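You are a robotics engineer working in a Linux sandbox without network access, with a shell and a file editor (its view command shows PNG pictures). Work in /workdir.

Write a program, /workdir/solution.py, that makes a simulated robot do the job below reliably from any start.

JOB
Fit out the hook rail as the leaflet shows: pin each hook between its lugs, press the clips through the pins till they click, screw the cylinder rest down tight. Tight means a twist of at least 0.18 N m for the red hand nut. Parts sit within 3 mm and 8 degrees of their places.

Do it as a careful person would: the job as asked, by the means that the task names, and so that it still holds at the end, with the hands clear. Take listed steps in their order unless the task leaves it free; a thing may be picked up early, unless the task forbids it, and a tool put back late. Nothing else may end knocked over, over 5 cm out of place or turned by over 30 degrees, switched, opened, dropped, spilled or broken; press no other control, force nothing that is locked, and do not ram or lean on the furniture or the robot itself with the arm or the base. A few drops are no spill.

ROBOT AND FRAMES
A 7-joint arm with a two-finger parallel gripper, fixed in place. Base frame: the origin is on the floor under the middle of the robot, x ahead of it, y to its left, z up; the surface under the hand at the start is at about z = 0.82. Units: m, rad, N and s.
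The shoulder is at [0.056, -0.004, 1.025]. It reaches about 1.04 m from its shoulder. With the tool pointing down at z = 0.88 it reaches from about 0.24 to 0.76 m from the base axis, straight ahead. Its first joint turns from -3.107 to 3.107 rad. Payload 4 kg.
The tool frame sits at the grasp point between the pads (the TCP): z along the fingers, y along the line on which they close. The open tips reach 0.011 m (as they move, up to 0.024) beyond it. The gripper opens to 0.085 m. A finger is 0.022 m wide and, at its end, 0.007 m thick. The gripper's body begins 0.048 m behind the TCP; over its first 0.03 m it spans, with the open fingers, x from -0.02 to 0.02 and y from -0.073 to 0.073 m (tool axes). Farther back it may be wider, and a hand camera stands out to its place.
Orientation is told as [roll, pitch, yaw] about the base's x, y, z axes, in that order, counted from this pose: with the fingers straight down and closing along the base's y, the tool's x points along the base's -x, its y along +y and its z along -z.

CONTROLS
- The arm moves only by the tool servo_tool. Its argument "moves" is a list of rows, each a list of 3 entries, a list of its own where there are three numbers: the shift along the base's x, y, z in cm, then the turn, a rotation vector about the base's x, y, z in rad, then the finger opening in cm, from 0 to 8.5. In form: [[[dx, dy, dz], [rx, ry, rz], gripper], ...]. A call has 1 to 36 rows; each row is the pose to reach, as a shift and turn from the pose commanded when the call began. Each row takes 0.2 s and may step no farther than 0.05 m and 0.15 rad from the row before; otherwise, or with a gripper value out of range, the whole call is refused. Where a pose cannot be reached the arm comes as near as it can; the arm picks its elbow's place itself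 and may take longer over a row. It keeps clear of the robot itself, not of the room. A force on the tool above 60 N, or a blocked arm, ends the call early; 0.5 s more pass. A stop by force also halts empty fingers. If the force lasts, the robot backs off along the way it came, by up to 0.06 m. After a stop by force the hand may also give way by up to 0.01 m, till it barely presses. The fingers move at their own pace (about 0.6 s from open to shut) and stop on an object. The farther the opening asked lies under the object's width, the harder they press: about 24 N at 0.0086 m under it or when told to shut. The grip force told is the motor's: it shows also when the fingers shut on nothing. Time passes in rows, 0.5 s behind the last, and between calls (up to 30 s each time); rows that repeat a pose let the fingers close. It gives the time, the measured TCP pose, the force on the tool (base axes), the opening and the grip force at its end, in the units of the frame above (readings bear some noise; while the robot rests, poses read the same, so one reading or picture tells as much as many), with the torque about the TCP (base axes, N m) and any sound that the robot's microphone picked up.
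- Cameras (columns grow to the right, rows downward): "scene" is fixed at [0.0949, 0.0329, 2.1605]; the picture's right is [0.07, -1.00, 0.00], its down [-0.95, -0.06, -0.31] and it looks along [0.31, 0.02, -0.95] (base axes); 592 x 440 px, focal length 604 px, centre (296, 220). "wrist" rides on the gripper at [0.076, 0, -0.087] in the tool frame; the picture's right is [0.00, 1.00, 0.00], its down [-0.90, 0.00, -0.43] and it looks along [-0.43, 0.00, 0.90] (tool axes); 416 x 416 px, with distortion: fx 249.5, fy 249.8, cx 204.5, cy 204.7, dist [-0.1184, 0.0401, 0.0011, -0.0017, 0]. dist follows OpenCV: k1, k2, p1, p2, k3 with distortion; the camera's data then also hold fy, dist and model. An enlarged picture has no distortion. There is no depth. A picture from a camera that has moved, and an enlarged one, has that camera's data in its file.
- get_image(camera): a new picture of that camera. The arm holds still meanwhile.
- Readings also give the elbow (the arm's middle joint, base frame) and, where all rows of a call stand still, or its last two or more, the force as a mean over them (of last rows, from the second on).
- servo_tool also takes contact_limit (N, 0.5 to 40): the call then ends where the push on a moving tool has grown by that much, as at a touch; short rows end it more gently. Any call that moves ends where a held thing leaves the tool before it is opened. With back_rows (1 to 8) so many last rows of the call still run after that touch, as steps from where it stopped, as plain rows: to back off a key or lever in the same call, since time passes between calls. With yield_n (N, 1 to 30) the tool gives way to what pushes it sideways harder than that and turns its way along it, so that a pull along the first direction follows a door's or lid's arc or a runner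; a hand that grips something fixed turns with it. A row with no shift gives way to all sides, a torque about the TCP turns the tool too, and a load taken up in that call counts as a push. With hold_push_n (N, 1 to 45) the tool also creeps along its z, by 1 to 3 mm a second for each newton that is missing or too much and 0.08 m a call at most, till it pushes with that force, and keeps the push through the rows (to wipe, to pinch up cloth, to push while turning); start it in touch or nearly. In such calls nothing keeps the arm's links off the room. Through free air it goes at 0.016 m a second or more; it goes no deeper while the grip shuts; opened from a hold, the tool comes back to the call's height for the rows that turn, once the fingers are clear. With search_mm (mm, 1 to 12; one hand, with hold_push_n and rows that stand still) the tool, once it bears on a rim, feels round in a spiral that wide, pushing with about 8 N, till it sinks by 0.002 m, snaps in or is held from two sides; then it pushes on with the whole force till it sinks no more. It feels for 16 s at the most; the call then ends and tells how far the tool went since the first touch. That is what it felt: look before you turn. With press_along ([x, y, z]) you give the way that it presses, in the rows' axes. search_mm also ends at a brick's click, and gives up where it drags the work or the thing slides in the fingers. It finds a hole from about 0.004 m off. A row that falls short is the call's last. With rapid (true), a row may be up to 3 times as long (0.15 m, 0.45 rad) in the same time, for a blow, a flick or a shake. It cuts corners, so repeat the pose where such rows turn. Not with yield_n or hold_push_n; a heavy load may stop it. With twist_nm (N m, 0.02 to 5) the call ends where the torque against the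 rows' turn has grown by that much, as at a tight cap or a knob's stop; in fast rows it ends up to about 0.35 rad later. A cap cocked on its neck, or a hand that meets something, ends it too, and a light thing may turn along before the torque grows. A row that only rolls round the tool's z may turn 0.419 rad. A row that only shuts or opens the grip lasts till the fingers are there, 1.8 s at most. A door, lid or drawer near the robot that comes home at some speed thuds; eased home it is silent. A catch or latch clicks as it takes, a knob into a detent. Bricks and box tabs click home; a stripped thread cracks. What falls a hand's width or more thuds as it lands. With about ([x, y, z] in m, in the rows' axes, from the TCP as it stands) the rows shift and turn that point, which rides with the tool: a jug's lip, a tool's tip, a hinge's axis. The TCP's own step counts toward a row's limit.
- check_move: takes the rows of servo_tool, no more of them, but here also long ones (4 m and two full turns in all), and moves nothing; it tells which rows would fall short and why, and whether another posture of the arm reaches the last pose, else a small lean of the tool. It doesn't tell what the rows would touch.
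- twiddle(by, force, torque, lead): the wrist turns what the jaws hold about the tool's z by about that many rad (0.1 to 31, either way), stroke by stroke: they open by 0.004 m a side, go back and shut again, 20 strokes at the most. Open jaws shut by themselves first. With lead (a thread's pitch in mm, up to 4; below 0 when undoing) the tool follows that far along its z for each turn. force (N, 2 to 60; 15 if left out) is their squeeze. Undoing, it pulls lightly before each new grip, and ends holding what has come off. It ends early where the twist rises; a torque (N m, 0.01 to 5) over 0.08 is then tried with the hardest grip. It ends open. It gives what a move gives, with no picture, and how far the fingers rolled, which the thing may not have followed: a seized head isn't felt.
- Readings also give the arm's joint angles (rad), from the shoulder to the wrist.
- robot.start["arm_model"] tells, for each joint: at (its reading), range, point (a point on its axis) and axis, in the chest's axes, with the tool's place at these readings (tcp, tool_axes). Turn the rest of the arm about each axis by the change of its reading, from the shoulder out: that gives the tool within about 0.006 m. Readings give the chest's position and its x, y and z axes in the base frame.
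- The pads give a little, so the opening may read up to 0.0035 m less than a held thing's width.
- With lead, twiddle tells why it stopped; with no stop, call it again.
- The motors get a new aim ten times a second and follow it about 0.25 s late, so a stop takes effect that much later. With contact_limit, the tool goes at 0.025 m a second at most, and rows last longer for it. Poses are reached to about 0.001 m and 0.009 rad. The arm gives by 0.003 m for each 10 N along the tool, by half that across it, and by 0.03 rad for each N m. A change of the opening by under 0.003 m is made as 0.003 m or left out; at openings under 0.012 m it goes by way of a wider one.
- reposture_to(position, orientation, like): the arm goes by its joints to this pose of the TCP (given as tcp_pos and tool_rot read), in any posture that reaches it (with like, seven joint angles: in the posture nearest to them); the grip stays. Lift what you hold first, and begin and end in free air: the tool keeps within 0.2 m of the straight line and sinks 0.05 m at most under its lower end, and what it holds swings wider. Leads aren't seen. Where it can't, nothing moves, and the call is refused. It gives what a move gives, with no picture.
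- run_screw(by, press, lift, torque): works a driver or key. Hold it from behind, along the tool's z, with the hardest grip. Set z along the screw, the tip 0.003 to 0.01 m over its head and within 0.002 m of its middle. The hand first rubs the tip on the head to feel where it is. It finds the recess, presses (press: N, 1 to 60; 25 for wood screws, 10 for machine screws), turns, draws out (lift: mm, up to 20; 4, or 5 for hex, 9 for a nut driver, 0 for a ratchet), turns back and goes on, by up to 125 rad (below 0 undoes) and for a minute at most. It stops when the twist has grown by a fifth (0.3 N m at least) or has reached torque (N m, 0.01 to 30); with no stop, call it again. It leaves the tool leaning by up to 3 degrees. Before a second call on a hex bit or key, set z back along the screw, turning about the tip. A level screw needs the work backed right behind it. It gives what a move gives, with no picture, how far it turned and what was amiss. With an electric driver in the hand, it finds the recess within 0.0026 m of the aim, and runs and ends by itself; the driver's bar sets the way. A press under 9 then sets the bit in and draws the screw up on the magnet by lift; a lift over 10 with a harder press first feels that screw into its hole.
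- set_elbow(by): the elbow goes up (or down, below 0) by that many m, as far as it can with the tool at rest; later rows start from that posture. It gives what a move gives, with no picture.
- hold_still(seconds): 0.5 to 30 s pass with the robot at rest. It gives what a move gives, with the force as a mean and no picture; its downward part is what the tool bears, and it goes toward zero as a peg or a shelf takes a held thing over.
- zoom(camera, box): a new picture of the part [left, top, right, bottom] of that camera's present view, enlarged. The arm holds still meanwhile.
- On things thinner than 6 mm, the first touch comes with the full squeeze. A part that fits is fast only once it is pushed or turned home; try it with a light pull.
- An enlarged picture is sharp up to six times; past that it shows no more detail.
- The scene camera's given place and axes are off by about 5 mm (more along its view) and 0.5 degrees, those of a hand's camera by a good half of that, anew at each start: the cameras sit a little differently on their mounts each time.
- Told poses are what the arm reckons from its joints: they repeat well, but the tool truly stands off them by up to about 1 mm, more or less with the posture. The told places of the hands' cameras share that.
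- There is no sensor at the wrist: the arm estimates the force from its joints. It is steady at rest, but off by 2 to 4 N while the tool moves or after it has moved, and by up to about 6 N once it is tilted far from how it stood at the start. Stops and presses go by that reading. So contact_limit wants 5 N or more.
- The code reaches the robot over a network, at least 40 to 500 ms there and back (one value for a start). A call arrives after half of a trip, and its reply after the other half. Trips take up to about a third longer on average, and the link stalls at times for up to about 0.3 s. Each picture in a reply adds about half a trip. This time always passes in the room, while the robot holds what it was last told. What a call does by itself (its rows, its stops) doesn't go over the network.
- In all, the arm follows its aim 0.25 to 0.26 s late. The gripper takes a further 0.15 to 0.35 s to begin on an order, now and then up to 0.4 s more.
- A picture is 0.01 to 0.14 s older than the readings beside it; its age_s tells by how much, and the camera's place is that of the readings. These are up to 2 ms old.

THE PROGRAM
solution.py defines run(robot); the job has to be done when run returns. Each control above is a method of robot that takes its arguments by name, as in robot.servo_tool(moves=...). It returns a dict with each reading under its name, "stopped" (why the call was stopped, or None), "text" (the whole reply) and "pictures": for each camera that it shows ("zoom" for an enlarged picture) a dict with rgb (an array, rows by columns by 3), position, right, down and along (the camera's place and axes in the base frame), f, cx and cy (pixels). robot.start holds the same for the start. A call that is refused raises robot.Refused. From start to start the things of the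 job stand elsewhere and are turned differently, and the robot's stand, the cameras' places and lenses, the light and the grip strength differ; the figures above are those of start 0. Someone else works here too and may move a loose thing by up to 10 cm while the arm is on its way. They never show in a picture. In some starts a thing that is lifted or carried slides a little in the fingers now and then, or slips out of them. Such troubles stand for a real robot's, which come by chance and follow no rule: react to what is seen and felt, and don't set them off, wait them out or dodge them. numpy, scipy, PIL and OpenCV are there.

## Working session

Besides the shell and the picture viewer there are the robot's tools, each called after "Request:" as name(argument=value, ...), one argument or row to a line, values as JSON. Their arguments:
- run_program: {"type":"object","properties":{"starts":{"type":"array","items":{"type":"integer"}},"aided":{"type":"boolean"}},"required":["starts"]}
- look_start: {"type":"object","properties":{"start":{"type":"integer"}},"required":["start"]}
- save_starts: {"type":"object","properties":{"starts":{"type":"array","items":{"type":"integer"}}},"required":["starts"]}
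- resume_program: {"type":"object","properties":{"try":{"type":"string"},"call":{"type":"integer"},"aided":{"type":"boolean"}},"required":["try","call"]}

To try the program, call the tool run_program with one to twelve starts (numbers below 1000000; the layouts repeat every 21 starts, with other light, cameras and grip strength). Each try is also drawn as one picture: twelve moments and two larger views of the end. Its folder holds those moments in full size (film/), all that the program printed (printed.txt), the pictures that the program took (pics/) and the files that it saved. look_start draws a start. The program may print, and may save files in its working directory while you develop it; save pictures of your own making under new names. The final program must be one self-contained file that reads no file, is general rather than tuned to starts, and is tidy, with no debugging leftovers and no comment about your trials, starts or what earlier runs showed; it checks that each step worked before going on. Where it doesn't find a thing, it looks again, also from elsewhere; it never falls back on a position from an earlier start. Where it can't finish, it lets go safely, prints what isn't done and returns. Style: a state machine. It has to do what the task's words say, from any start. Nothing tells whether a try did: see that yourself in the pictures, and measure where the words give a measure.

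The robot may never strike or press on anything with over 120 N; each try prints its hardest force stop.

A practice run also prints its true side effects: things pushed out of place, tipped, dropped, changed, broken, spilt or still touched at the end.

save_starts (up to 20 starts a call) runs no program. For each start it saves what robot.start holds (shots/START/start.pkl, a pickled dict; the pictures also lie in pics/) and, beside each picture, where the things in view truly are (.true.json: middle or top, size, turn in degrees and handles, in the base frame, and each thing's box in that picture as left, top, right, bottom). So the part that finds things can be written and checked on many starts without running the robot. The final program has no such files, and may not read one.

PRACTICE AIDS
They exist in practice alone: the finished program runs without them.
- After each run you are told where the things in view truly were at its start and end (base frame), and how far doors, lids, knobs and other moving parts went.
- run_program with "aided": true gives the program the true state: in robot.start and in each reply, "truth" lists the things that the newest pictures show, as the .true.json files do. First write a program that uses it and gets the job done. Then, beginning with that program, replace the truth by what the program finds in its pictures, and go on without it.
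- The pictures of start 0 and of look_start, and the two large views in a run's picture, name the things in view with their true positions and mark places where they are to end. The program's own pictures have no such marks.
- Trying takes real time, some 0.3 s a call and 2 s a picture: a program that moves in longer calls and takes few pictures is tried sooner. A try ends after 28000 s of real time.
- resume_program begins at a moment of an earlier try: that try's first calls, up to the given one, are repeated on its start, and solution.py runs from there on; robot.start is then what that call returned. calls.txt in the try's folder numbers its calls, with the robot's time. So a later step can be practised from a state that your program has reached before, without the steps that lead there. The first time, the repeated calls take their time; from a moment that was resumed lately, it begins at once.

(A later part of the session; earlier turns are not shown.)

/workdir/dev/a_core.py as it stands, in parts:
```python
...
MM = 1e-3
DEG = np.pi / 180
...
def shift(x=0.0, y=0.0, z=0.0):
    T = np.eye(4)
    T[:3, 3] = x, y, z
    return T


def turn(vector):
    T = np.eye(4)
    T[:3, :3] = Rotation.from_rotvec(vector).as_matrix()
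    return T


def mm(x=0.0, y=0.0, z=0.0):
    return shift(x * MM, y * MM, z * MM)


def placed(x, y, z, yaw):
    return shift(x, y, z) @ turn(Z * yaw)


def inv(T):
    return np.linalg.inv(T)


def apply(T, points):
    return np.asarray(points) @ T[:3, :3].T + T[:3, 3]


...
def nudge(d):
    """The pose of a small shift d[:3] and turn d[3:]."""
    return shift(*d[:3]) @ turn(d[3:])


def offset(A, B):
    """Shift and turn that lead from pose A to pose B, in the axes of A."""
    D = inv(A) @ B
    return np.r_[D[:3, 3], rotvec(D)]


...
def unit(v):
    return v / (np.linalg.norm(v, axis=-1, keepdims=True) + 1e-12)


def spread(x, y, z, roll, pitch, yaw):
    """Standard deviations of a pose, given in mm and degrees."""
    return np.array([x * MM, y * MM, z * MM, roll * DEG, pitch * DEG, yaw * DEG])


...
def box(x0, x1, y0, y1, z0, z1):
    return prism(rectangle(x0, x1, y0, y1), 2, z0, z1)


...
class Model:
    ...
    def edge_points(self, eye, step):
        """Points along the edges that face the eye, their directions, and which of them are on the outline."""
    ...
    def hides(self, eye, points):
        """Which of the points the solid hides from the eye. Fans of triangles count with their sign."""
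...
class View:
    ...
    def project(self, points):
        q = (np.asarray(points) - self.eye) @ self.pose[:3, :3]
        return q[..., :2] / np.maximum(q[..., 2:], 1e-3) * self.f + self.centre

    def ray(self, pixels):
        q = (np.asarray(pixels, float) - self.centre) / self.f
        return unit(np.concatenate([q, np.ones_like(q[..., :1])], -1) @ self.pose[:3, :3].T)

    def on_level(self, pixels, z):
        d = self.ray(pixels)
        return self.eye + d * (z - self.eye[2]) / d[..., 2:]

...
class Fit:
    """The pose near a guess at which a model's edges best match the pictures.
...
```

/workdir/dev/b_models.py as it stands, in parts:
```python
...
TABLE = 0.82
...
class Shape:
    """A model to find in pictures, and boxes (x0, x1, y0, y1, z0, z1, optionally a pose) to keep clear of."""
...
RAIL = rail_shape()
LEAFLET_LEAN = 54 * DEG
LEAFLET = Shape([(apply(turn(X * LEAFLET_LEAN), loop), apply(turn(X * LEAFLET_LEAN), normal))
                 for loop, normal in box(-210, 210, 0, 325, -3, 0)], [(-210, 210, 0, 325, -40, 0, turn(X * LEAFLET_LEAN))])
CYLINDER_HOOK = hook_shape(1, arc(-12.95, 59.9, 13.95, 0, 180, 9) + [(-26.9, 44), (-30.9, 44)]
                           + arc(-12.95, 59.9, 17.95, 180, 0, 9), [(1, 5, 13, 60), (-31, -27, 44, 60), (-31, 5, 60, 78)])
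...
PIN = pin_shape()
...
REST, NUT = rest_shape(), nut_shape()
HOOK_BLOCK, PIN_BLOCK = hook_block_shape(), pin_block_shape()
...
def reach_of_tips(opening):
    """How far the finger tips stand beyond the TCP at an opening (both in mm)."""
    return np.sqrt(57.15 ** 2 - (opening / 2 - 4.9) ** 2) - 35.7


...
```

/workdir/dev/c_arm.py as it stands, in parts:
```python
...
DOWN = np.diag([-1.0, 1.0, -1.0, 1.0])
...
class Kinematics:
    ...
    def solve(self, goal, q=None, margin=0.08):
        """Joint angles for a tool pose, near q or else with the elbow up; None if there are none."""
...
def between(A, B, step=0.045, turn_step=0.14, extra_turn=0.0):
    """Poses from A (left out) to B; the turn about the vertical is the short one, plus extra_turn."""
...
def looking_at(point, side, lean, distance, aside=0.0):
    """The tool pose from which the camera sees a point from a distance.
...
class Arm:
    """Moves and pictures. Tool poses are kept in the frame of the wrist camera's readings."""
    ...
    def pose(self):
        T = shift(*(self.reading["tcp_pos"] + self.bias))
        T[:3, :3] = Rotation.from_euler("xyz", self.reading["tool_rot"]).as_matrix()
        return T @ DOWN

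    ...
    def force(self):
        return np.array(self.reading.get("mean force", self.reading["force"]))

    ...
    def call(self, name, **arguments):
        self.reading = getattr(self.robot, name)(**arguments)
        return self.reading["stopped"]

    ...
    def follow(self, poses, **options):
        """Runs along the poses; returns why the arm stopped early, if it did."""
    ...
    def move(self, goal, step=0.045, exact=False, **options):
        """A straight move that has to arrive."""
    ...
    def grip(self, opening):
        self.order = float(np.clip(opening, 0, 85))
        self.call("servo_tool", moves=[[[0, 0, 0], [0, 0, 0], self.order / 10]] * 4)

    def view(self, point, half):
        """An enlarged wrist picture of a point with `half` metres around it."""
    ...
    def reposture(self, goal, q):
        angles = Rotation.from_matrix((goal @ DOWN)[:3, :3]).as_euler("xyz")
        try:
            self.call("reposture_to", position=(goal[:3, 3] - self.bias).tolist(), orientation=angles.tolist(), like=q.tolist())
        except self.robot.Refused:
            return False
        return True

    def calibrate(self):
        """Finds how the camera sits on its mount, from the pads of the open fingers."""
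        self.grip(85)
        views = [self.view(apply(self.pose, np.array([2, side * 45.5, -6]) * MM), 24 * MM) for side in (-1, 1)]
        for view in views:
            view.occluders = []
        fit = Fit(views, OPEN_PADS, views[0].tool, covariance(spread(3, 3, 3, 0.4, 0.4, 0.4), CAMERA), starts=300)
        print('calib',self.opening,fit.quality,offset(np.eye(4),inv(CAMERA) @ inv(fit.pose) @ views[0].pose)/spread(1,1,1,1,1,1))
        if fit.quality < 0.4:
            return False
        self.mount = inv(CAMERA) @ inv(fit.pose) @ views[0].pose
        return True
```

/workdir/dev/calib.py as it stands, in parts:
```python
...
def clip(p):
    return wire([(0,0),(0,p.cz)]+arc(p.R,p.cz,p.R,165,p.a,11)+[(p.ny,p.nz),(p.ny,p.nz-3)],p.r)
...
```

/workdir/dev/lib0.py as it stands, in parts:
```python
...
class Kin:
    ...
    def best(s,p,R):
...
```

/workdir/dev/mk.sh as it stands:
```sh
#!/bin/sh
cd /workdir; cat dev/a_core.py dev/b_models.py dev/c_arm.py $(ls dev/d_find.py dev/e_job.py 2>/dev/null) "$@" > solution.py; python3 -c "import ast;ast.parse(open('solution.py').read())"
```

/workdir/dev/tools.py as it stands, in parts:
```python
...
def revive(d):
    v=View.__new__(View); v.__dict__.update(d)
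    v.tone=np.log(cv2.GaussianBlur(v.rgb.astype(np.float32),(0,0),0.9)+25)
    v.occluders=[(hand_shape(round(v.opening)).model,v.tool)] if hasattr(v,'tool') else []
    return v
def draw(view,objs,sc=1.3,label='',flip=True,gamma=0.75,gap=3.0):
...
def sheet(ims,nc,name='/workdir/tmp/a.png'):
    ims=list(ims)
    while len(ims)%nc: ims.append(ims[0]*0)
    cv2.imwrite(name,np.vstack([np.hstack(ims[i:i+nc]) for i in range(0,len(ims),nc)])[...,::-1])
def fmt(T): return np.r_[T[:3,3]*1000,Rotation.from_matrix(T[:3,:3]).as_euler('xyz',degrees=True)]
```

View /workdir/tmp/a.png

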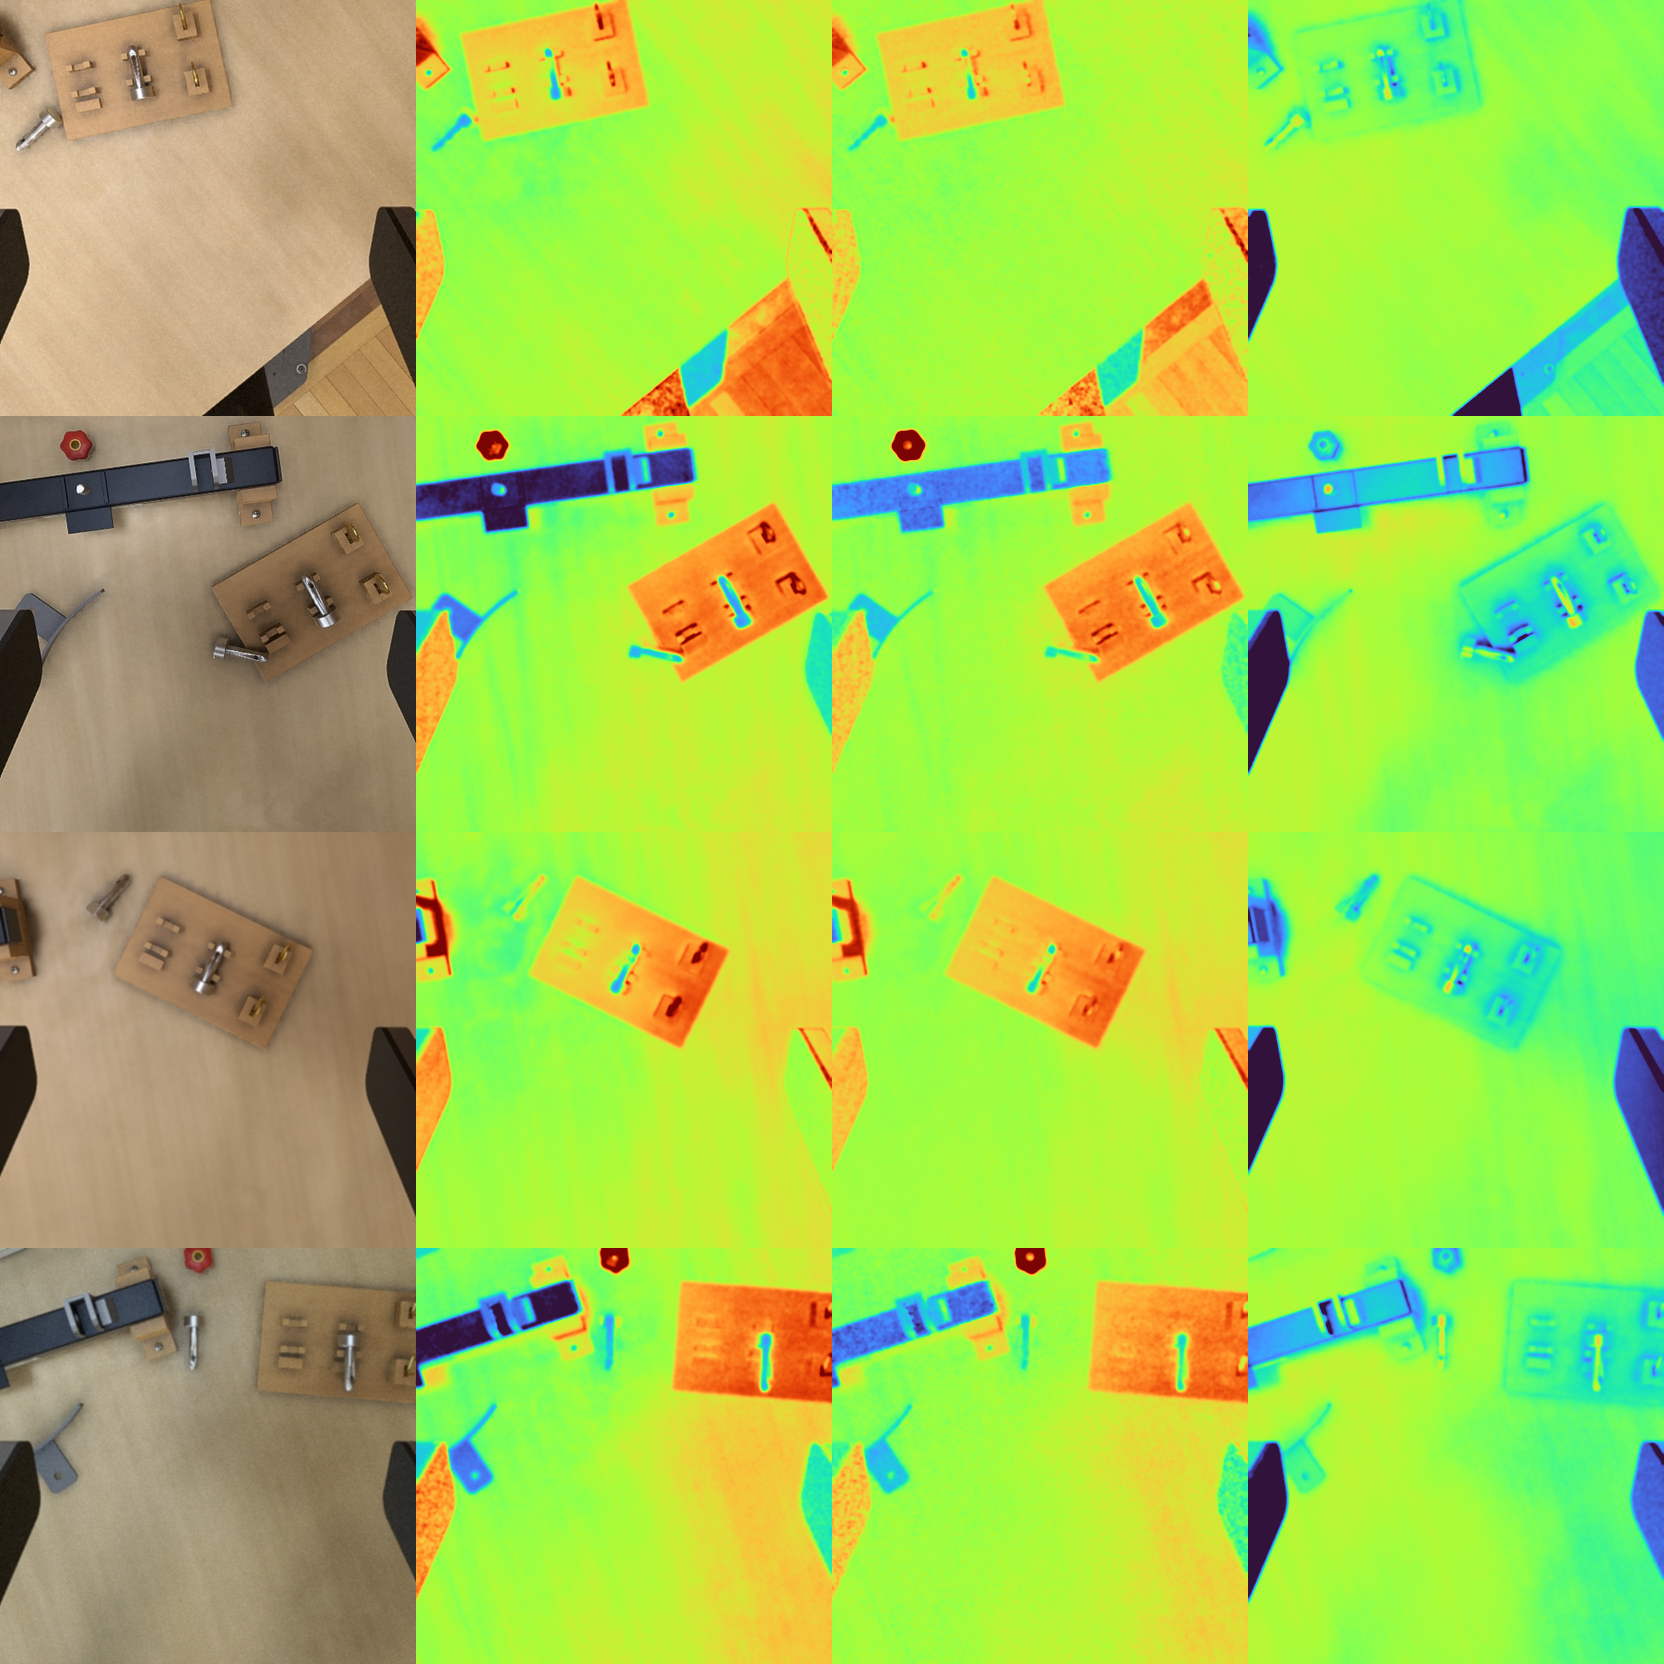

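```bash
cd /workdir && cat > dev/d_find.py <<'E'


# ---------------------------------------------------------------- finding things from above
# A finish tells how a thing's log colour differs from what lies round it; None stands for any difference.

WOOD, STEEL, RED, PAPER = np.array([11, -11, 0]), np.array([-5, 0, 5]), np.array([2.2, -2.2, 0]), np.array([-7, 0, 7])


def covered(view, solids):
    """The pixels that the hand and the given solids (model, pose) cover."""
    mask = np.zeros(view.rgb.shape[:2], np.uint8)
    for model, T in [*view.occluders, *solids]:
        for triangle in np.clip(view.project(apply(T, model.corners)), -2e4, 2e4).round().astype(np.int32):
            cv2.fillConvexPoly(mask, triangle, 1)
    return cv2.dilate(mask, np.ones((3, 3), np.uint8)) > 0


def rim_pairs(model, lie, count=36):
    """Pairs of points just inside and outside the outline of a lying model, seen from above."""
    reach = np.clip(model.radius / 14, 2.5 * MM, 12 * MM)
    up = lie[2, :3]
    eye = model.centre + up * 5 + 0.01
    points, along, _ = model.edge_points(eye, model.radius / 60)
    across = unit(np.cross(along, up))
    points, across = np.vstack([points, points]), np.vstack([across, -across])
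    seen = ~model.hides(eye, points + up * 0.5 * MM)

    def within(distance):
        return model.hides(eye, points + across * distance + unit(points - eye) * 0.5)

    rim = np.flatnonzero(seen & within(-0.8 * MM) & ~within(0.6 * MM) & ~within(reach))
    depth = np.where(within(-reach) & within(-reach * 1.5), reach, 1.2 * MM)
    rim = rim[np.linspace(0, len(rim) - 1, count).astype(int)]
    return apply(lie, np.array([points - across * depth[:, None], points + across * reach])[:, rim]), reach


def search(view, model, lie, finish, hidden, count=3):
    """Likely poses, best first, of a model that lies on the table as `lie` does: a list of (score, pose)."""
    pairs, reach = rim_pairs(model, lie)
    middle = apply(lie, model.centre) * (1, 1, 0)
    pairs = (pairs - middle + Z * TABLE).astype(np.float32)
    pixel = view.pixel(view.on_level(view.size / 2, TABLE))
    step = max(reach, 1.5 * pixel)
    yaws = np.arange(0, 2 * np.pi, min(1.5 * step / model.radius, 20 * DEG))
    grid = np.mgrid[0:view.size[0]:step / pixel, 0:view.size[1]:step / pixel].reshape(2, -1).T
    grid = grid[view.ray(grid)[:, 2] < -0.5]
    spots = view.on_level(grid, TABLE + apply(lie, model.centre)[2])[:, :2]
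    axes = view.pose[:3, :3].astype(np.float32)

    def rate(trials, image, points):
        c, s = np.cos(trials[:, 2:, None]), np.sin(trials[:, 2:, None])
        x = c * points[..., 0] - s * points[..., 1] + trials[:, :1, None] - np.float32(view.eye[0])
        y = s * points[..., 0] + c * points[..., 1] + trials[:, 1:2, None] - np.float32(view.eye[1])
        z = points[..., 2] - np.float32(view.eye[2])
        u, v, depth = (x * a[0] + y * a[1] + z * a[2] for a in axes.T)
        column, row = (np.clip(q / depth * view.f + float(o) + 1.5, 0, n + 1).astype(np.int32)
                       for q, o, n in zip((u, v), view.centre, view.size))
        values = image[row, column]
        change = values[:, 0] - values[:, 1]
        change = np.sqrt((change ** 2).sum(-1)) if finish is None else change[..., 0]
        return np.nan_to_num(np.clip(change, 0, 1), nan=0.3).mean(1)

    def shaded(blur):
        weights = np.array([[1, 1, 1], [4, 0, -4]]).T if finish is None else finish[:, None]
        image = cv2.GaussianBlur(view.tone, (0, 0), blur) @ weights.astype(np.float32)
        image[hidden] = np.nan
        return np.pad(image, ((1, 1), (1, 1), (0, 0)), constant_values=np.nan)

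    soft, sharp = shaded(0.35 * step / pixel), shaded(0.4)
    trials = np.c_[np.tile(spots, (len(yaws), 1)), np.repeat(yaws, len(spots))].astype(np.float32)
    scores = np.concatenate([rate(part, soft, pairs[:, ::3]) for part in np.array_split(trials, len(yaws))])
    trials = trials[np.argsort(-scores)[:6000]]
    trials = trials[np.argsort(-rate(trials, soft, pairs))[:300]]
    random, size = np.random.default_rng(0), np.array([step, step, step / model.radius])
    for share in (0.5, 0.4, 0.3, 0.2, 0.1):
        moves = random.normal(size=(len(trials), 16, 3)) * size * share
        moves[:, 0] = 0
        near = (trials[:, None] + moves).astype(np.float32)
        scores = rate(near.reshape(-1, 3), sharp, pairs).reshape(len(trials), -1)
        trials, scores = near[np.arange(len(near)), scores.argmax(1)], scores.max(1)
    found = []
    while len(found) < count and scores.max() > 0.45:
        x, y, yaw = best = trials[scores.argmax()].astype(float)
        found.append((float(scores.max()), placed(x, y, TABLE, yaw) @ shift(*-middle) @ lie))
        scores[(np.linalg.norm(trials[:, :2] - best[:2], axis=1) < model.radius / 2) & (np.cos(trials[:, 2] - yaw) > 0)] = 0
    return found
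E
cat > tmp/t5.py <<'E'
exec(open('dev/tools.py').read())
ims=[]; out={}
for s in (0,1,2,3,4,5,6,8,11,14,15,17,18):
    d=pickle.load(open(f'runs/{"008" if s==0 else "009"}_start{s}/data.pkl','rb')); v=revive(d['views'][0])
    t=time.time(); c=search(v,RAIL.model,np.eye(4),STEEL,covered(v,[])); t=time.time()-t
    T=[p for q,p in c if p[:2,1]@p[:2,3]>0][0]
    f=Fit([v],RAIL.model,T,spread(6,6,1,.1,.1,2)); R=f.pose
    c2=search(v,LEAFLET.model,np.eye(4),PAPER,covered(v,[(RAIL.model,R)]))
    print(s,round(t,2),[round(q,2) for q,p in c],round(f.quality,2),fmt(R)[[0,1,2,5]],[(round(q,2),fmt(inv(R)@p)[[0,1,5]]) for q,p in c2[:2]])
    out[s]=(R,c2[0][1])
    ims.append(draw(v,[(RAIL.model,R),(LEAFLET.model,c2[0][1])],1,str(s),False,1,5))
pickle.dump(out,open('tmp/rails.pkl','wb'))
print([x for x in json.load(open('shots/0/pics/000_scene.true.json')) if 'leaf' in str(x)] if os.path.exists('shots/0/pics/000_scene.true.json') else os.listdir('shots/0'))
sheet(ims[:12],4)
E
python3 tmp/t5.py
```

```text
0 0.33 [0.64, 0.62, 0.61] 0.47 [622.66  60.17 819.88 -89.94] [(0.68, array([88.14, 94.94,  3.86])), (0.52, array([-146.2 ,  164.17,  -65.45]))]
1 0.34 [0.62, 0.61, 0.53] 0.79 [346.57 465.91 820.15 -45.14] [(0.66, array([79.53, 52.11, -1.97])), (0.55, array([362.59, 215.87,  67.54]))]
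2 0.35 [0.64, 0.64, 0.54] 0.73 [380.89 431.09 820.14 -45.  ] [(0.67, array([-59.97, 110.7 ,  -7.12])), (0.47, array([-72.32, 304.12, 108.98]))]
3 0.34 [0.68, 0.65, 0.58] 0.31 [625.76 147.39 820.17 -89.67] [(0.63, array([-77.25, 131.85,  -1.32])), (0.5, array([-53.35, 304.99, 125.92]))]
4 0.34 [0.68, 0.67, 0.54] 0.67 [674.76 -66.18 820.28 -90.21] [(0.65, array([-50.58, 103.21,   7.71])), (0.49, array([-169.94,  275.64, -120.78]))]
5 0.34 [0.64, 0.63, 0.62] 0.71 [383.25 501.34 820.14 -45.15] [(0.7, array([59.38, 94.79,  4.11])), (0.53, array([  53.33,  294.02, -112.26]))]
6 0.33 [0.69, 0.64, 0.55] 0.67 [453.21 431.95 820.04 -45.02] [(0.61, array([-37.57, 109.83,   4.23])), (0.54, array([-117.28,  289.71,  119.65]))]
8 0.34 [0.66, 0.64, 0.53] 0.68 [ 642.99 -238.69  820.   -134.95] [(0.67, array([-82.36,  99.39,   8.83])), (0.52, array([ 235.27,  369.89, -173.92]))]
11 0.34 [0.64, 0.6, 0.56] 0.46 [407.39 404.25 819.85 -45.11] [(0.71, array([26.21, 89.92,  2.56])), (0.53, array([276.05, 193.23,  66.86]))]
14 0.33 [0.66, 0.64, 0.6] 0.4 [374.66 439.24 820.03 -45.04] [(0.65, array([-46.55, 140.65,  -3.96])), (0.5, array([-57.49, 330.34, 115.08]))]
15 0.35 [0.61, 0.59, 0.56] 0.72 [ 573.85 -240.51  819.8  -134.97] [(0.55, array([-54.48,  91.11,  13.79])), (0.52, array([ 338.09,  367.79, -173.55]))]
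17 0.35 [0.67, 0.64, 0.56] 0.34 [479.33 404.82 820.21 -45.22] [(0.69, array([-78.58,  83.34,   4.2 ])), (0.51, array([-332.57,  155.42,  -70.18]))]
18 0.33 [0.65, 0.63, 0.56] 0.36 [405.35 477.36 819.89 -44.81] [(0.65, array([-37.4 , 146.82,   3.75])), (0.5, array([ -40.44,  319.93, -118.2 ]))]
[]
```

View /workdir/tmp/a.png

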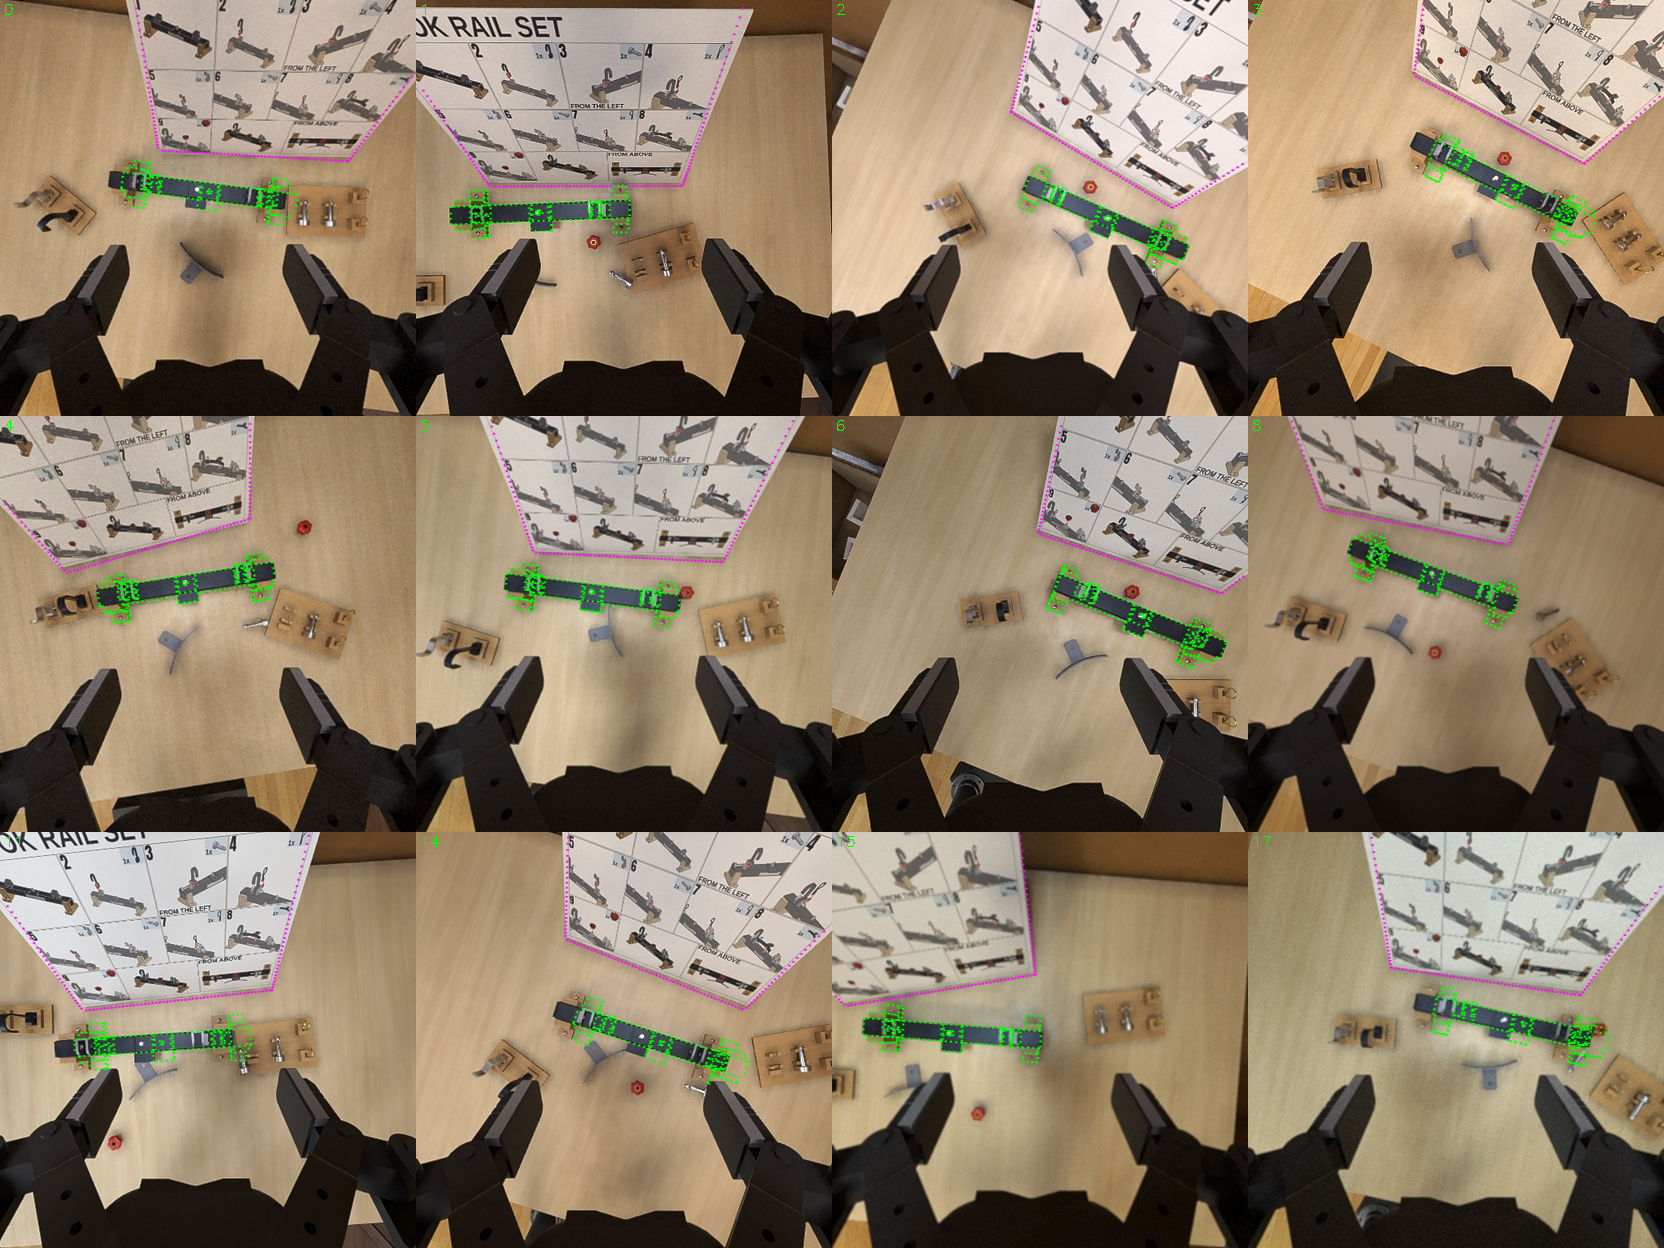

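```bash
cd /workdir && ls shots/0 shots/0/pics; python3 - <<'E'
import json,glob
for f in glob.glob('shots/0/pics/*scene*.true.json')[:1]:
    d=json.load(open(f)); print([x for x in (d if isinstance(d,list) else d.get('things',d.items())) if 'leaf' in str(x)])
E
cat > tmp/t5.py <<'E'
exec(open('dev/tools.py').read())
ims=[]; out={}
for s in (0,1,2,3,4,5,6,8,11,14,15,17,18):
    d=pickle.load(open(f'runs/{"008" if s==0 else "009"}_start{s}/data.pkl','rb')); V=[revive(x) for x in d['views']]; v=V[0]
    c=search(v,RAIL.model,np.eye(4),STEEL,covered(v,[]))
    T=[p for q,p in c if p[:2,1]@p[:2,3]>0][0]
    t=time.time();f=max((Fit([v],RAIL.model,T@mm(x),spread(12,4,1,.1,.1,1.5),starts=60) for x in (-40,-20,0,20,40)),key=lambda f:f.quality); R=f.pose; t=time.time()-t
    c2=search(v,LEAFLET.model,np.eye(4),PAPER,covered(v,[(RAIL.model,R)]))
    g=Fit([V[0],V[3],V[6]],LEAFLET.model,c2[0][1],spread(8,8,3,2,.1,2))
    print(s,round(t,2),round(f.quality,2),fmt(R)[[0,1,2,5]],round(g.quality,2),fmt(inv(R)@g.pose))
    out[s]=(R,g.pose)
    if s in (1,11,15): ims+=[draw(v,[(RAIL.model,R),(LEAFLET.model,g.pose)],1,str(s),False,1,5) for v in (V[0],V[3],V[6],V[2])]
pickle.dump(out,open('tmp/rails.pkl','wb'))
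sheet(ims[:12],4)
E
python3 tmp/t5.py
```

```text
shots/0:
pics
start.pkl

shots/0/pics:
000_scene.json
000_scene.png
000_scene.true.json
000_wrist.json
000_wrist.png
000_wrist.true.json
[{'name': 'leaflet', 'centre': [0.816, -0.02, 0.953], 'size': [0.42, 0.193, 0.265], 'yaw': -84.0, 'tilt': 0, 'foot_top_z': [0.82, 1.085], 'box': [240, 19, 443, 147]}]
0 0.19 0.72 [622.96  83.67 820.32 -89.94] 0.87 [116.2   94.36   4.97   5.7   -0.09   6.33]
1 0.21 0.8 [346.47 465.99 820.12 -45.19] 0.85 [78.68 59.4   3.4   6.24 -0.   -2.1 ]
2 0.2 0.73 [380.77 431.23 820.21 -45.05] 0.83 [-57.24 115.2    3.23  -1.94   0.02  -6.74]
3 0.22 0.7 [624.08 186.04 820.37 -90.07] 0.94 [-45.67 134.88   5.02   4.95   0.04  -1.56]
4 0.23 0.68 [674.79 -66.03 820.28 -90.25] 0.86 [-59.01 105.2    2.32   0.6    0.01   5.15]
5 0.21 0.72 [383.24 501.28 820.17 -45.2 ] 0.89 [ 63.15 100.4    4.58   5.95  -0.07   5.49]
6 0.23 0.67 [452.91 432.09 820.35 -45.06] 0.92 [-43.45 112.55   4.9    5.12   0.04   3.54]
8 0.21 0.68 [ 642.93 -238.59  820.11 -135.01] 0.91 [-81.63 104.12   4.48   5.65   0.09   7.53]
11 0.2 0.82 [381.47 430.6  820.24 -45.04] 0.93 [64.68 96.74  4.29  6.09 -0.01  2.55]
14 0.19 0.75 [347.18 467.15 820.35 -44.96] 0.93 [ -5.72 145.89   4.64   5.49  -0.    -3.32]
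15 0.19 0.72 [ 574.03 -240.38  819.76 -134.94] 0.84 [-58.3   96.11   4.64   5.96   0.03  13.72]
17 0.21 0.64 [453.34 430.7  820.11 -45.14] 0.79 [-40.27  88.16   4.2    1.57   0.     5.1 ]
18 0.21 0.73 [380.98 500.69 820.45 -44.94] 0.92 [ -8.32 148.03   5.24   4.71   0.04   3.1 ]
```

View /workdir/tmp/a.png

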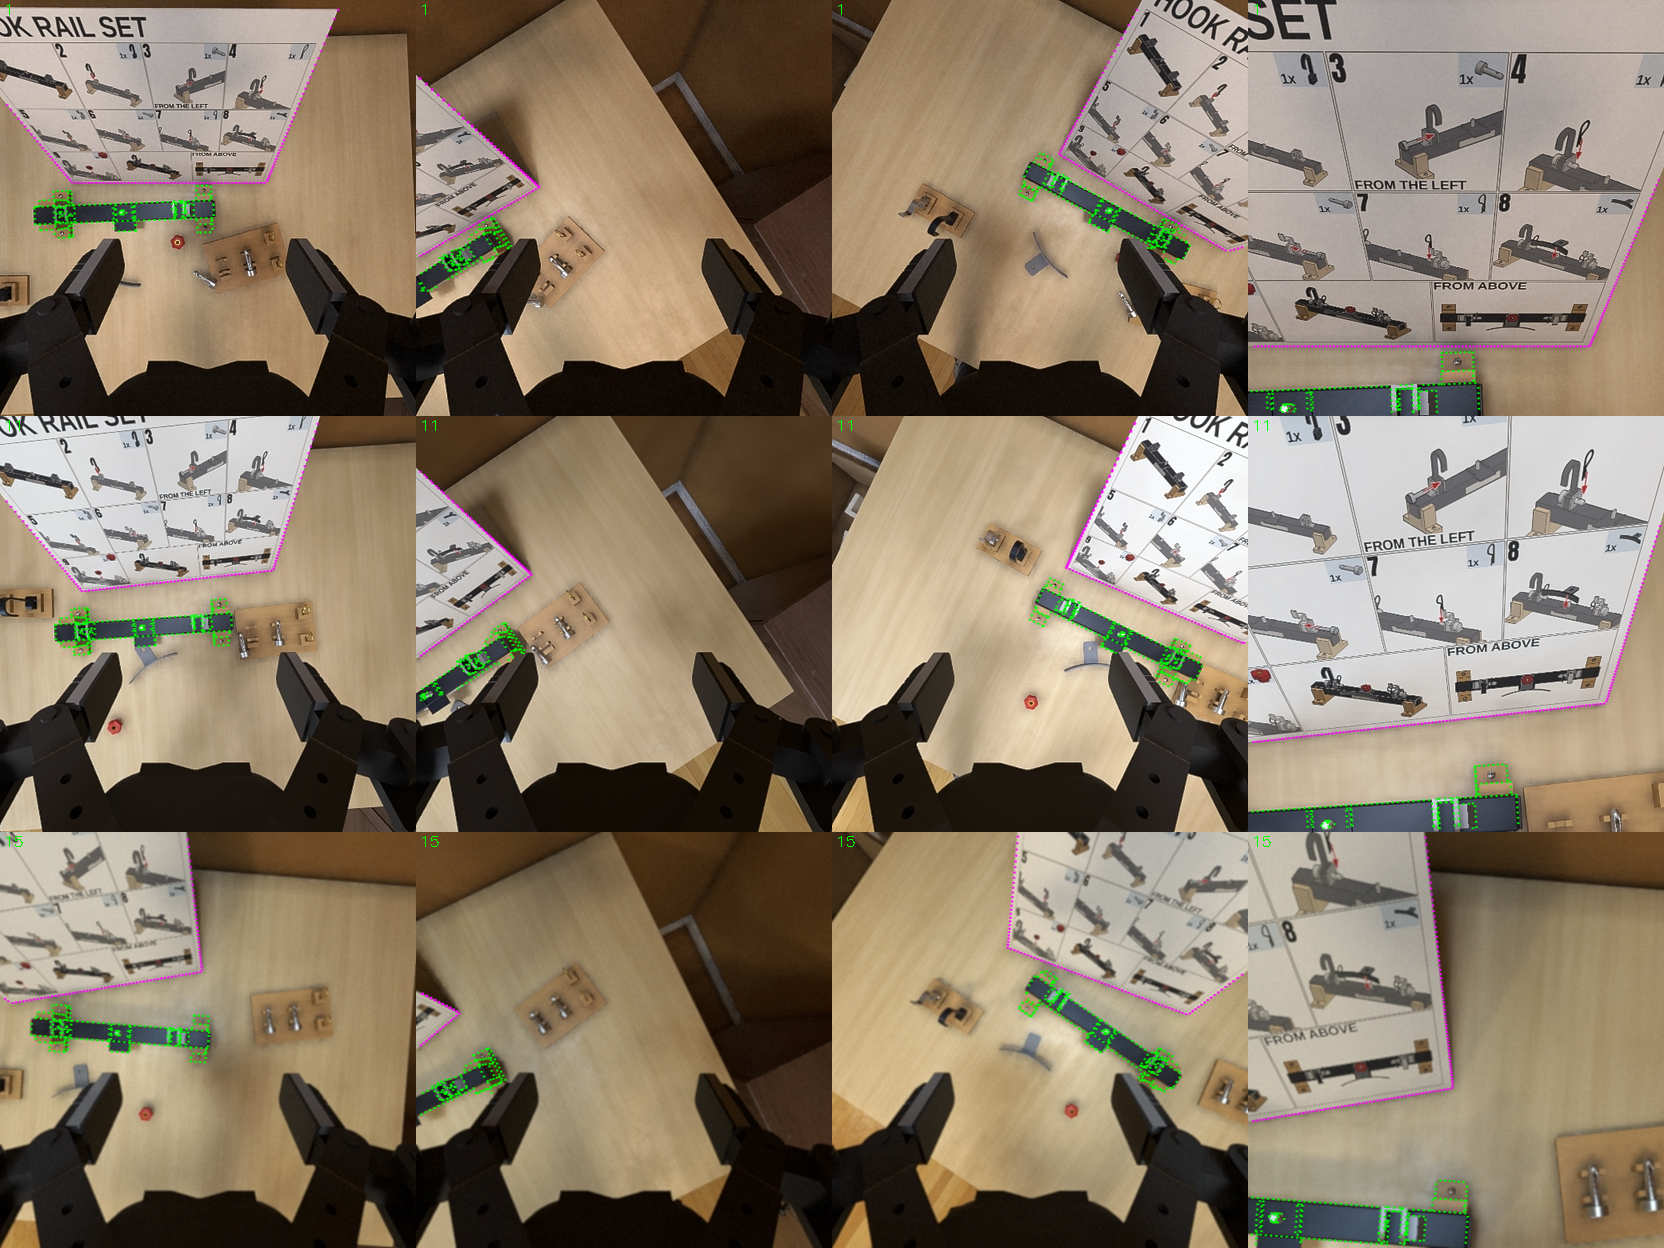

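```bash
cd /workdir && python3 - <<'E'
s=open('dev/b_models.py').read()
a=s.index("LEAFLET_LEAN"); b=s.index("CYLINDER_HOOK =")
s=s[:a]+'''SHEET = turn(X * 60 * DEG)
LEAFLET = Shape([(apply(SHEET, loop) + (0, 0, 5), apply(SHEET, normal)) for loop, normal in box(-210, 210, 0, 297, -3, 0)],
                [(-215, 215, -2, 305, -60, 8, SHEET), (-215, 215, 20, 200, 0, 20)])
'''+s[b:]
open('dev/b_models.py','w').write(s)
E
python3 tmp/t5.py >/dev/null; cat > tmp/t6.py <<'E'
exec(open('dev/tools.py').read())
RL=pickle.load(open('tmp/rails.pkl','rb')); ims=[]
FAM=[('pin block',PIN_BLOCK,np.eye(4),WOOD),('hook block',HOOK_BLOCK,np.eye(4),WOOD),('cylinder rest',REST,np.eye(4),STEEL),('red hand nut',NUT,np.eye(4),RED),('clevis pin',PIN,mm(z=9)@turn(Y*5*DEG),None)]
for s in (0,1,2,3,4,5,6,8,11,14,15,17,18):
    d=pickle.load(open(f'runs/{"008" if s==0 else "009"}_start{s}/data.pkl','rb')); V=[revive(x) for x in d['views']]
    R,L=RL[s]; tr=[]
    for f in glob.glob(f'shots/{s}/pics/*.true.json'): tr+=json.load(open(f))
    tr+=d['truth']; res={n:[] for n,*_ in FAM}
    for i in (1,2,4,5,7,8):
        v=V[i]; h=covered(v,[(RAIL.model,R),(LEAFLET.model,L)])
        for n,sh,lie,fin in FAM:
            t=time.time()
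            for q,T in search(v,sh.model,lie,fin,h,2):
                c=apply(T,sh.model.centre); e=min([np.linalg.norm(c[:2]-x['centre'][:2]) for x in tr if x['name']==n]+[9])
                f=Fit([v],sh.model,T,spread(3,3,1,.5,.5,4),others=[(RAIL.model,R)],starts=30,rounds=2)
                res[n].append((e<.012,q,f.quality))
    print(s,' | '.join(n[-4:]+' '+' '.join(f"{q:.2f}/{u:.2f}" for ok,q,u in sorted(r,reverse=True)[:2] if ok)+' x '+' '.join(f"{q:.2f}/{u:.2f}" for ok,q,u in sorted([x for x in r if not x[0]],reverse=True)[:1]) for n,r in res.items()),round(time.time()-t,2))
E
time python3 tmp/t6.py
```

```text
Traceback (most recent call last):
  File "/workdir/tmp/t6.py", line 14, in <module>
    c=apply(T,sh.model.centre); e=min([np.linalg.norm(c[:2]-x['centre'][:2]) for x in tr if x['name']==n]+[9])
                                                                                            ~^^^^^^^^
TypeError: string indices must be integers, not 'str'

real	0m1.108s
user	0m1.293s
sys	0m0.115s
```

```bash
cd /workdir && sed -i "s/tr+=json.load(open(f))/tr+=json.load(open(f))['things']/" tmp/t6.py && head -c 200 shots/0/pics/000_scene.true.json; time python3 tmp/t6.py
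```

```text
{"time_s": 0.0, "things": [{"name": "cylinder hook", "centre": [0.533, 0.349, 0.873], "size": [0.012, 0.044, 0.091], "yaw": -122.0, "tilt": 0, "foot_top_z": [0.828, 0.919], "box": [155, 189, 178, 208]0 lock 0.89/0.50 0.88/0.67 x 0.47/0.35 | lock  x 0.93/0.62 | rest 0.89/0.79 0.49/0.76 x 0.52/0.50 |  nut 1.00/0.81 1.00/0.80 x  |  pin 0.95/0.71 0.94/0.69 x 0.82/0.51 1.76
1 lock  x 0.94/0.71 | lock 0.68/0.71 0.67/0.71 x 0.61/0.36 | rest 0.96/0.85 x 0.52/0.31 |  nut 1.00/0.83 1.00/0.80 x  |  pin 0.98/0.79 0.97/0.59 x 0.84/0.44 1.57
2 lock 0.74/0.53 0.74/0.71 x 0.53/0.43 | lock  x 0.91/0.54 | rest 0.95/0.81 0.68/0.78 x 0.57/0.47 |  nut 1.00/0.80 1.00/0.78 x  |  pin 0.95/0.63 0.90/0.49 x 0.94/0.42 1.44
3 lock 0.92/0.50 0.90/0.65 x 0.55/0.33 | lock  x 0.89/0.60 | rest 0.96/0.83 x 0.49/0.36 |  nut 1.00/0.80 1.00/0.78 x  |  pin 0.80/0.50 0.79/0.55 x 0.89/0.38 1.54
4 lock  x 0.92/0.69 | lock 0.95/0.55 0.94/0.56 x 0.58/0.40 | rest 0.95/0.83 0.61/0.75 x 0.51/0.41 |  nut 1.00/0.65 1.00/0.65 x  |  pin 0.91/0.58 0.90/0.58 x 0.79/0.48 1.68
5 lock  x 0.87/0.63 | lock 0.92/0.63 0.91/0.63 x 0.60/0.38 | rest 0.94/0.83 0.59/0.82 x 0.51/0.40 |  nut 1.00/0.74 1.00/0.73 x  |  pin 0.95/0.63 0.95/0.63 x 0.86/0.46 1.44
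6 lock  x 0.97/0.71 | lock 0.96/0.65 0.95/0.64 x 0.64/0.30 | rest 0.89/0.92 0.76/0.72 x 0.51/0.38 |  nut 1.00/0.80 1.00/0.80 x  |  pin 0.95/0.62 0.87/0.55 x 0.87/0.46 1.68
8 lock  x 0.97/0.45 | lock 0.97/0.59 0.96/0.59 x 0.60/0.32 | rest 0.87/0.85 0.86/0.82 x 0.52/0.34 |  nut 1.00/0.77 1.00/0.77 x  |  pin 0.87/0.65 0.80/0.45 x 0.81/0.39 1.62
11 lock  x 0.81/0.50 | lock  x 0.95/0.61 | rest 0.88/0.81 0.78/0.87 x 0.50/0.29 |  nut 1.00/0.76 1.00/0.75 x  |  pin 0.97/0.58 0.96/0.66 x 0.86/0.37 1.53
14 lock  x 0.99/0.47 | lock 0.89/0.60 0.86/0.60 x 0.58/0.37 | rest 0.92/0.84 0.54/0.75 x 0.52/0.62 |  nut 1.00/0.82 1.00/0.81 x  |  pin 0.94/0.64 0.94/0.68 x 0.92/0.48 1.51
15 lock 0.90/0.63 0.88/0.44 x 0.52/0.48 | lock  x 0.87/0.29 | rest 0.81/0.58 0.50/0.75 x 0.58/0.31 |  nut 1.00/0.66 1.00/0.64 x  |  pin 0.93/0.60 0.93/0.59 x 0.89/0.36 1.51
17 lock  x 0.81/0.39 | lock 0.84/0.51 0.83/0.51 x 0.54/0.34 | rest 0.92/0.81 0.74/0.69 x 0.54/0.28 |  nut 1.00/0.79 1.00/0.79 x  |  pin 0.86/0.52 0.82/0.52 x 0.90/0.34 1.39
18 lock  x 0.94/0.75 | lock 0.94/0.70 0.93/0.72 x 0.55/0.31 | rest 0.91/0.90 x 0.47/0.33 |  nut 1.00/0.82 1.00/0.79 x  |  pin 0.90/0.62 0.86/0.47 x 0.95/0.57 1.53
real	3m47.943s
user	4m14.519s
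sys	0m2.305s
```

```bash
cd /workdir && python3 - <<'E'
s=open('dev/d_find.py').read()
s=s.replace("# A finish tells how a thing's log colour differs from what lies round it; None stands for any difference.","# A finish tells how a thing's log colour differs from what lies round it; None stands for any difference.")
a=s.index("        values = image[row, column]"); b=s.index("    soft, sharp")
s=s[:a]+'''        values = image[row, column]
        return np.nan_to_num(np.clip(values[:, 0] - values[:, 1], 0, 1), nan=0.3).mean(1)

    if finish is None:
        change = view.tone - np.log(cv2.medianBlur(view.rgb, int(20 * MM / pixel) * 2 + 1).astype(np.float32) + 25)
        likeness = np.minimum(np.hypot(change.mean(2) / 0.17, (change[..., 0] - change[..., 2]) / 0.1), 1.5)
    else:
        likeness = view.tone @ finish.astype(np.float32)
    soft, sharp = (np.pad(np.where(hidden, np.nan, cv2.GaussianBlur(likeness, (0, 0), blur)), 1, constant_values=np.nan)
                   for blur in (0.35 * step / pixel, 0.4))
'''+s[s.index("    trials = np.c_[np.tile"):]
s+='''

# ---------------------------------------------------------------- things, and keeping clear of them

class Thing:
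    """Something on the table.

    lies are the ways it can rest on the table, homes its places in its holder, and pose where it is
    (None while that is not known).
    """

    def __init__(self, name, shape, finish=None, lies=(np.eye(4),), holder=None, homes=()):
        self.name, self.shape, self.finish, self.lies = name, shape, finish, lies
        self.holder, self.homes = holder, homes
        self.pose = self.last_seen = None
        self.misses = []
        self.fitted = False

    @property
    def centre(self):
        return apply(self.pose, self.shape.model.centre)

    def lose(self):
        if self.pose is not None:
            self.last_seen, self.pose = self.centre, None


class Obstacles:
    def __init__(self, things):
        self.boxes = np.concatenate([np.zeros((0, 4, 4))] + [t.pose @ t.shape.boxes for t in things])
        self.halves = np.concatenate([np.zeros((0, 3))] + [t.shape.halves for t in things])
        self.extents = (np.abs(self.boxes[:, :3, :3]) * self.halves[:, None]).sum(2)

    def clearance(self, shape, T, far=20 * MM, table=True):
        """How far a shape keeps from the obstacles and the table, up to `far`; below zero where it cuts them."""
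        boxes = T @ shape.boxes
        extents = (np.abs(boxes[:, :3, :3]) * shape.halves[:, None]).sum(2)
        least = min(far, (boxes[:, 2, 3] - extents[:, 2]).min() - TABLE) if table else far
        apart = self.boxes[:, :3, 3] - boxes[:, None, :3, 3]
        i, j = np.nonzero((np.abs(apart) < extents[:, None] + self.extents + far).all(2))
        if not len(i):
            return least
        A, B = boxes[i, :3, :3], self.boxes[j, :3, :3]
        a, b = A.transpose(0, 2, 1), B.transpose(0, 2, 1)
        axes = unit(np.concatenate([a, b, np.cross(a[:, :, None], b[:, None]).reshape(-1, 9, 3)], 1))
        gaps = (np.abs(axes @ apart[i, j, :, None]) - np.abs(axes @ A) @ shape.halves[i, :, None]
                - np.abs(axes @ B) @ self.halves[j, :, None])
        return min(least, np.where(np.linalg.norm(axes, axis=2) > 0.5, gaps[..., 0], -1).max(1).min())
'''
open('dev/d_find.py','w').write(s)
s=open('dev/c_arm.py').read()
a=s.index("    def calibrate(self):")
s=s[:a].rstrip()+"\n"
open('dev/c_arm.py','w').write(s)
E
cat > dev/x2.py <<'E'

def run(robot):
    import pickle
    np.set_printoptions(precision=2,suppress=True,linewidth=170)
    a=Arm(robot); K=a.kinematics
    a.mount=nudge(np.array([-1.6,-.9,-3.2,.19,.1,.25])*spread(1,1,1,1,1,1))
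    R=placed(.6258,.0844,.8199,-90.03*DEG); L=R@mm(116.2,94.4,5)@turn(Z*6.33*DEG)@SHEET
    T=looking_at(apply(R,np.array([0,-.1,0])),0,0,0.45,15*DEG)
    a.move(shift(z=1.2-a.pose[2,3])@a.pose); a.reposture(T,K.solve(T)); print(a.joints,K.solve(T))
    r=robot.check_move(moves=[[[0,0,0],[0,0,1.5],8.5],[[0,0,0],[0,0,3.0],8.5],[[0,0,0],[0,0,3.4],8.5],[[50,0,0],[0,0,3.4],8.5]]); print({k:v for k,v in r.items() if k!='pictures'})
    for p,h in (((105,40),.075),((-35,40),.08),((150,210),.06),((60,120),.06)):
        a.view(apply(L,np.array([*p,0])*MM),h)
    for w in (85,22,3):
        T=placed(.42,.28,.82+(reach_of_tips(w)+8)*MM,200*DEG)@DOWN
        a.order=w; a.move(shift(z=.05)@T); a.grip(w); a.move(T,exact=True); v=a.view(apply(T,Z*.02),.05); a.move(T,exact=True)
        a.call('hold_still',seconds=1); out=[]
        for k in range(16):
            a.follow([shift(z=-.0007)@a.pose]); out.append((round((a.pose[2,3]-.82)*1000-reach_of_tips(a.opening),1),round(a.force[2],1)))
            if a.force[2]>9: break
        print(w,a.opening,[(float(x),float(y)) for x,y in out],a.joints,K.solve(T))
        a.move(shift(z=.05)@T)
    for yaw in (260,320,350,358,365,375,385):
        G=placed(.5,.1,.97,(yaw+12.8)*DEG)@DOWN; s=a.follow(between(a.pose,G)); print(yaw,s,offset(a.pose,G)/spread(1,1,1,1,1,1),a.joints)
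    print(a.reading['text'])
E
dev/mk.sh dev/x2.py
```

```text
(no output)
```

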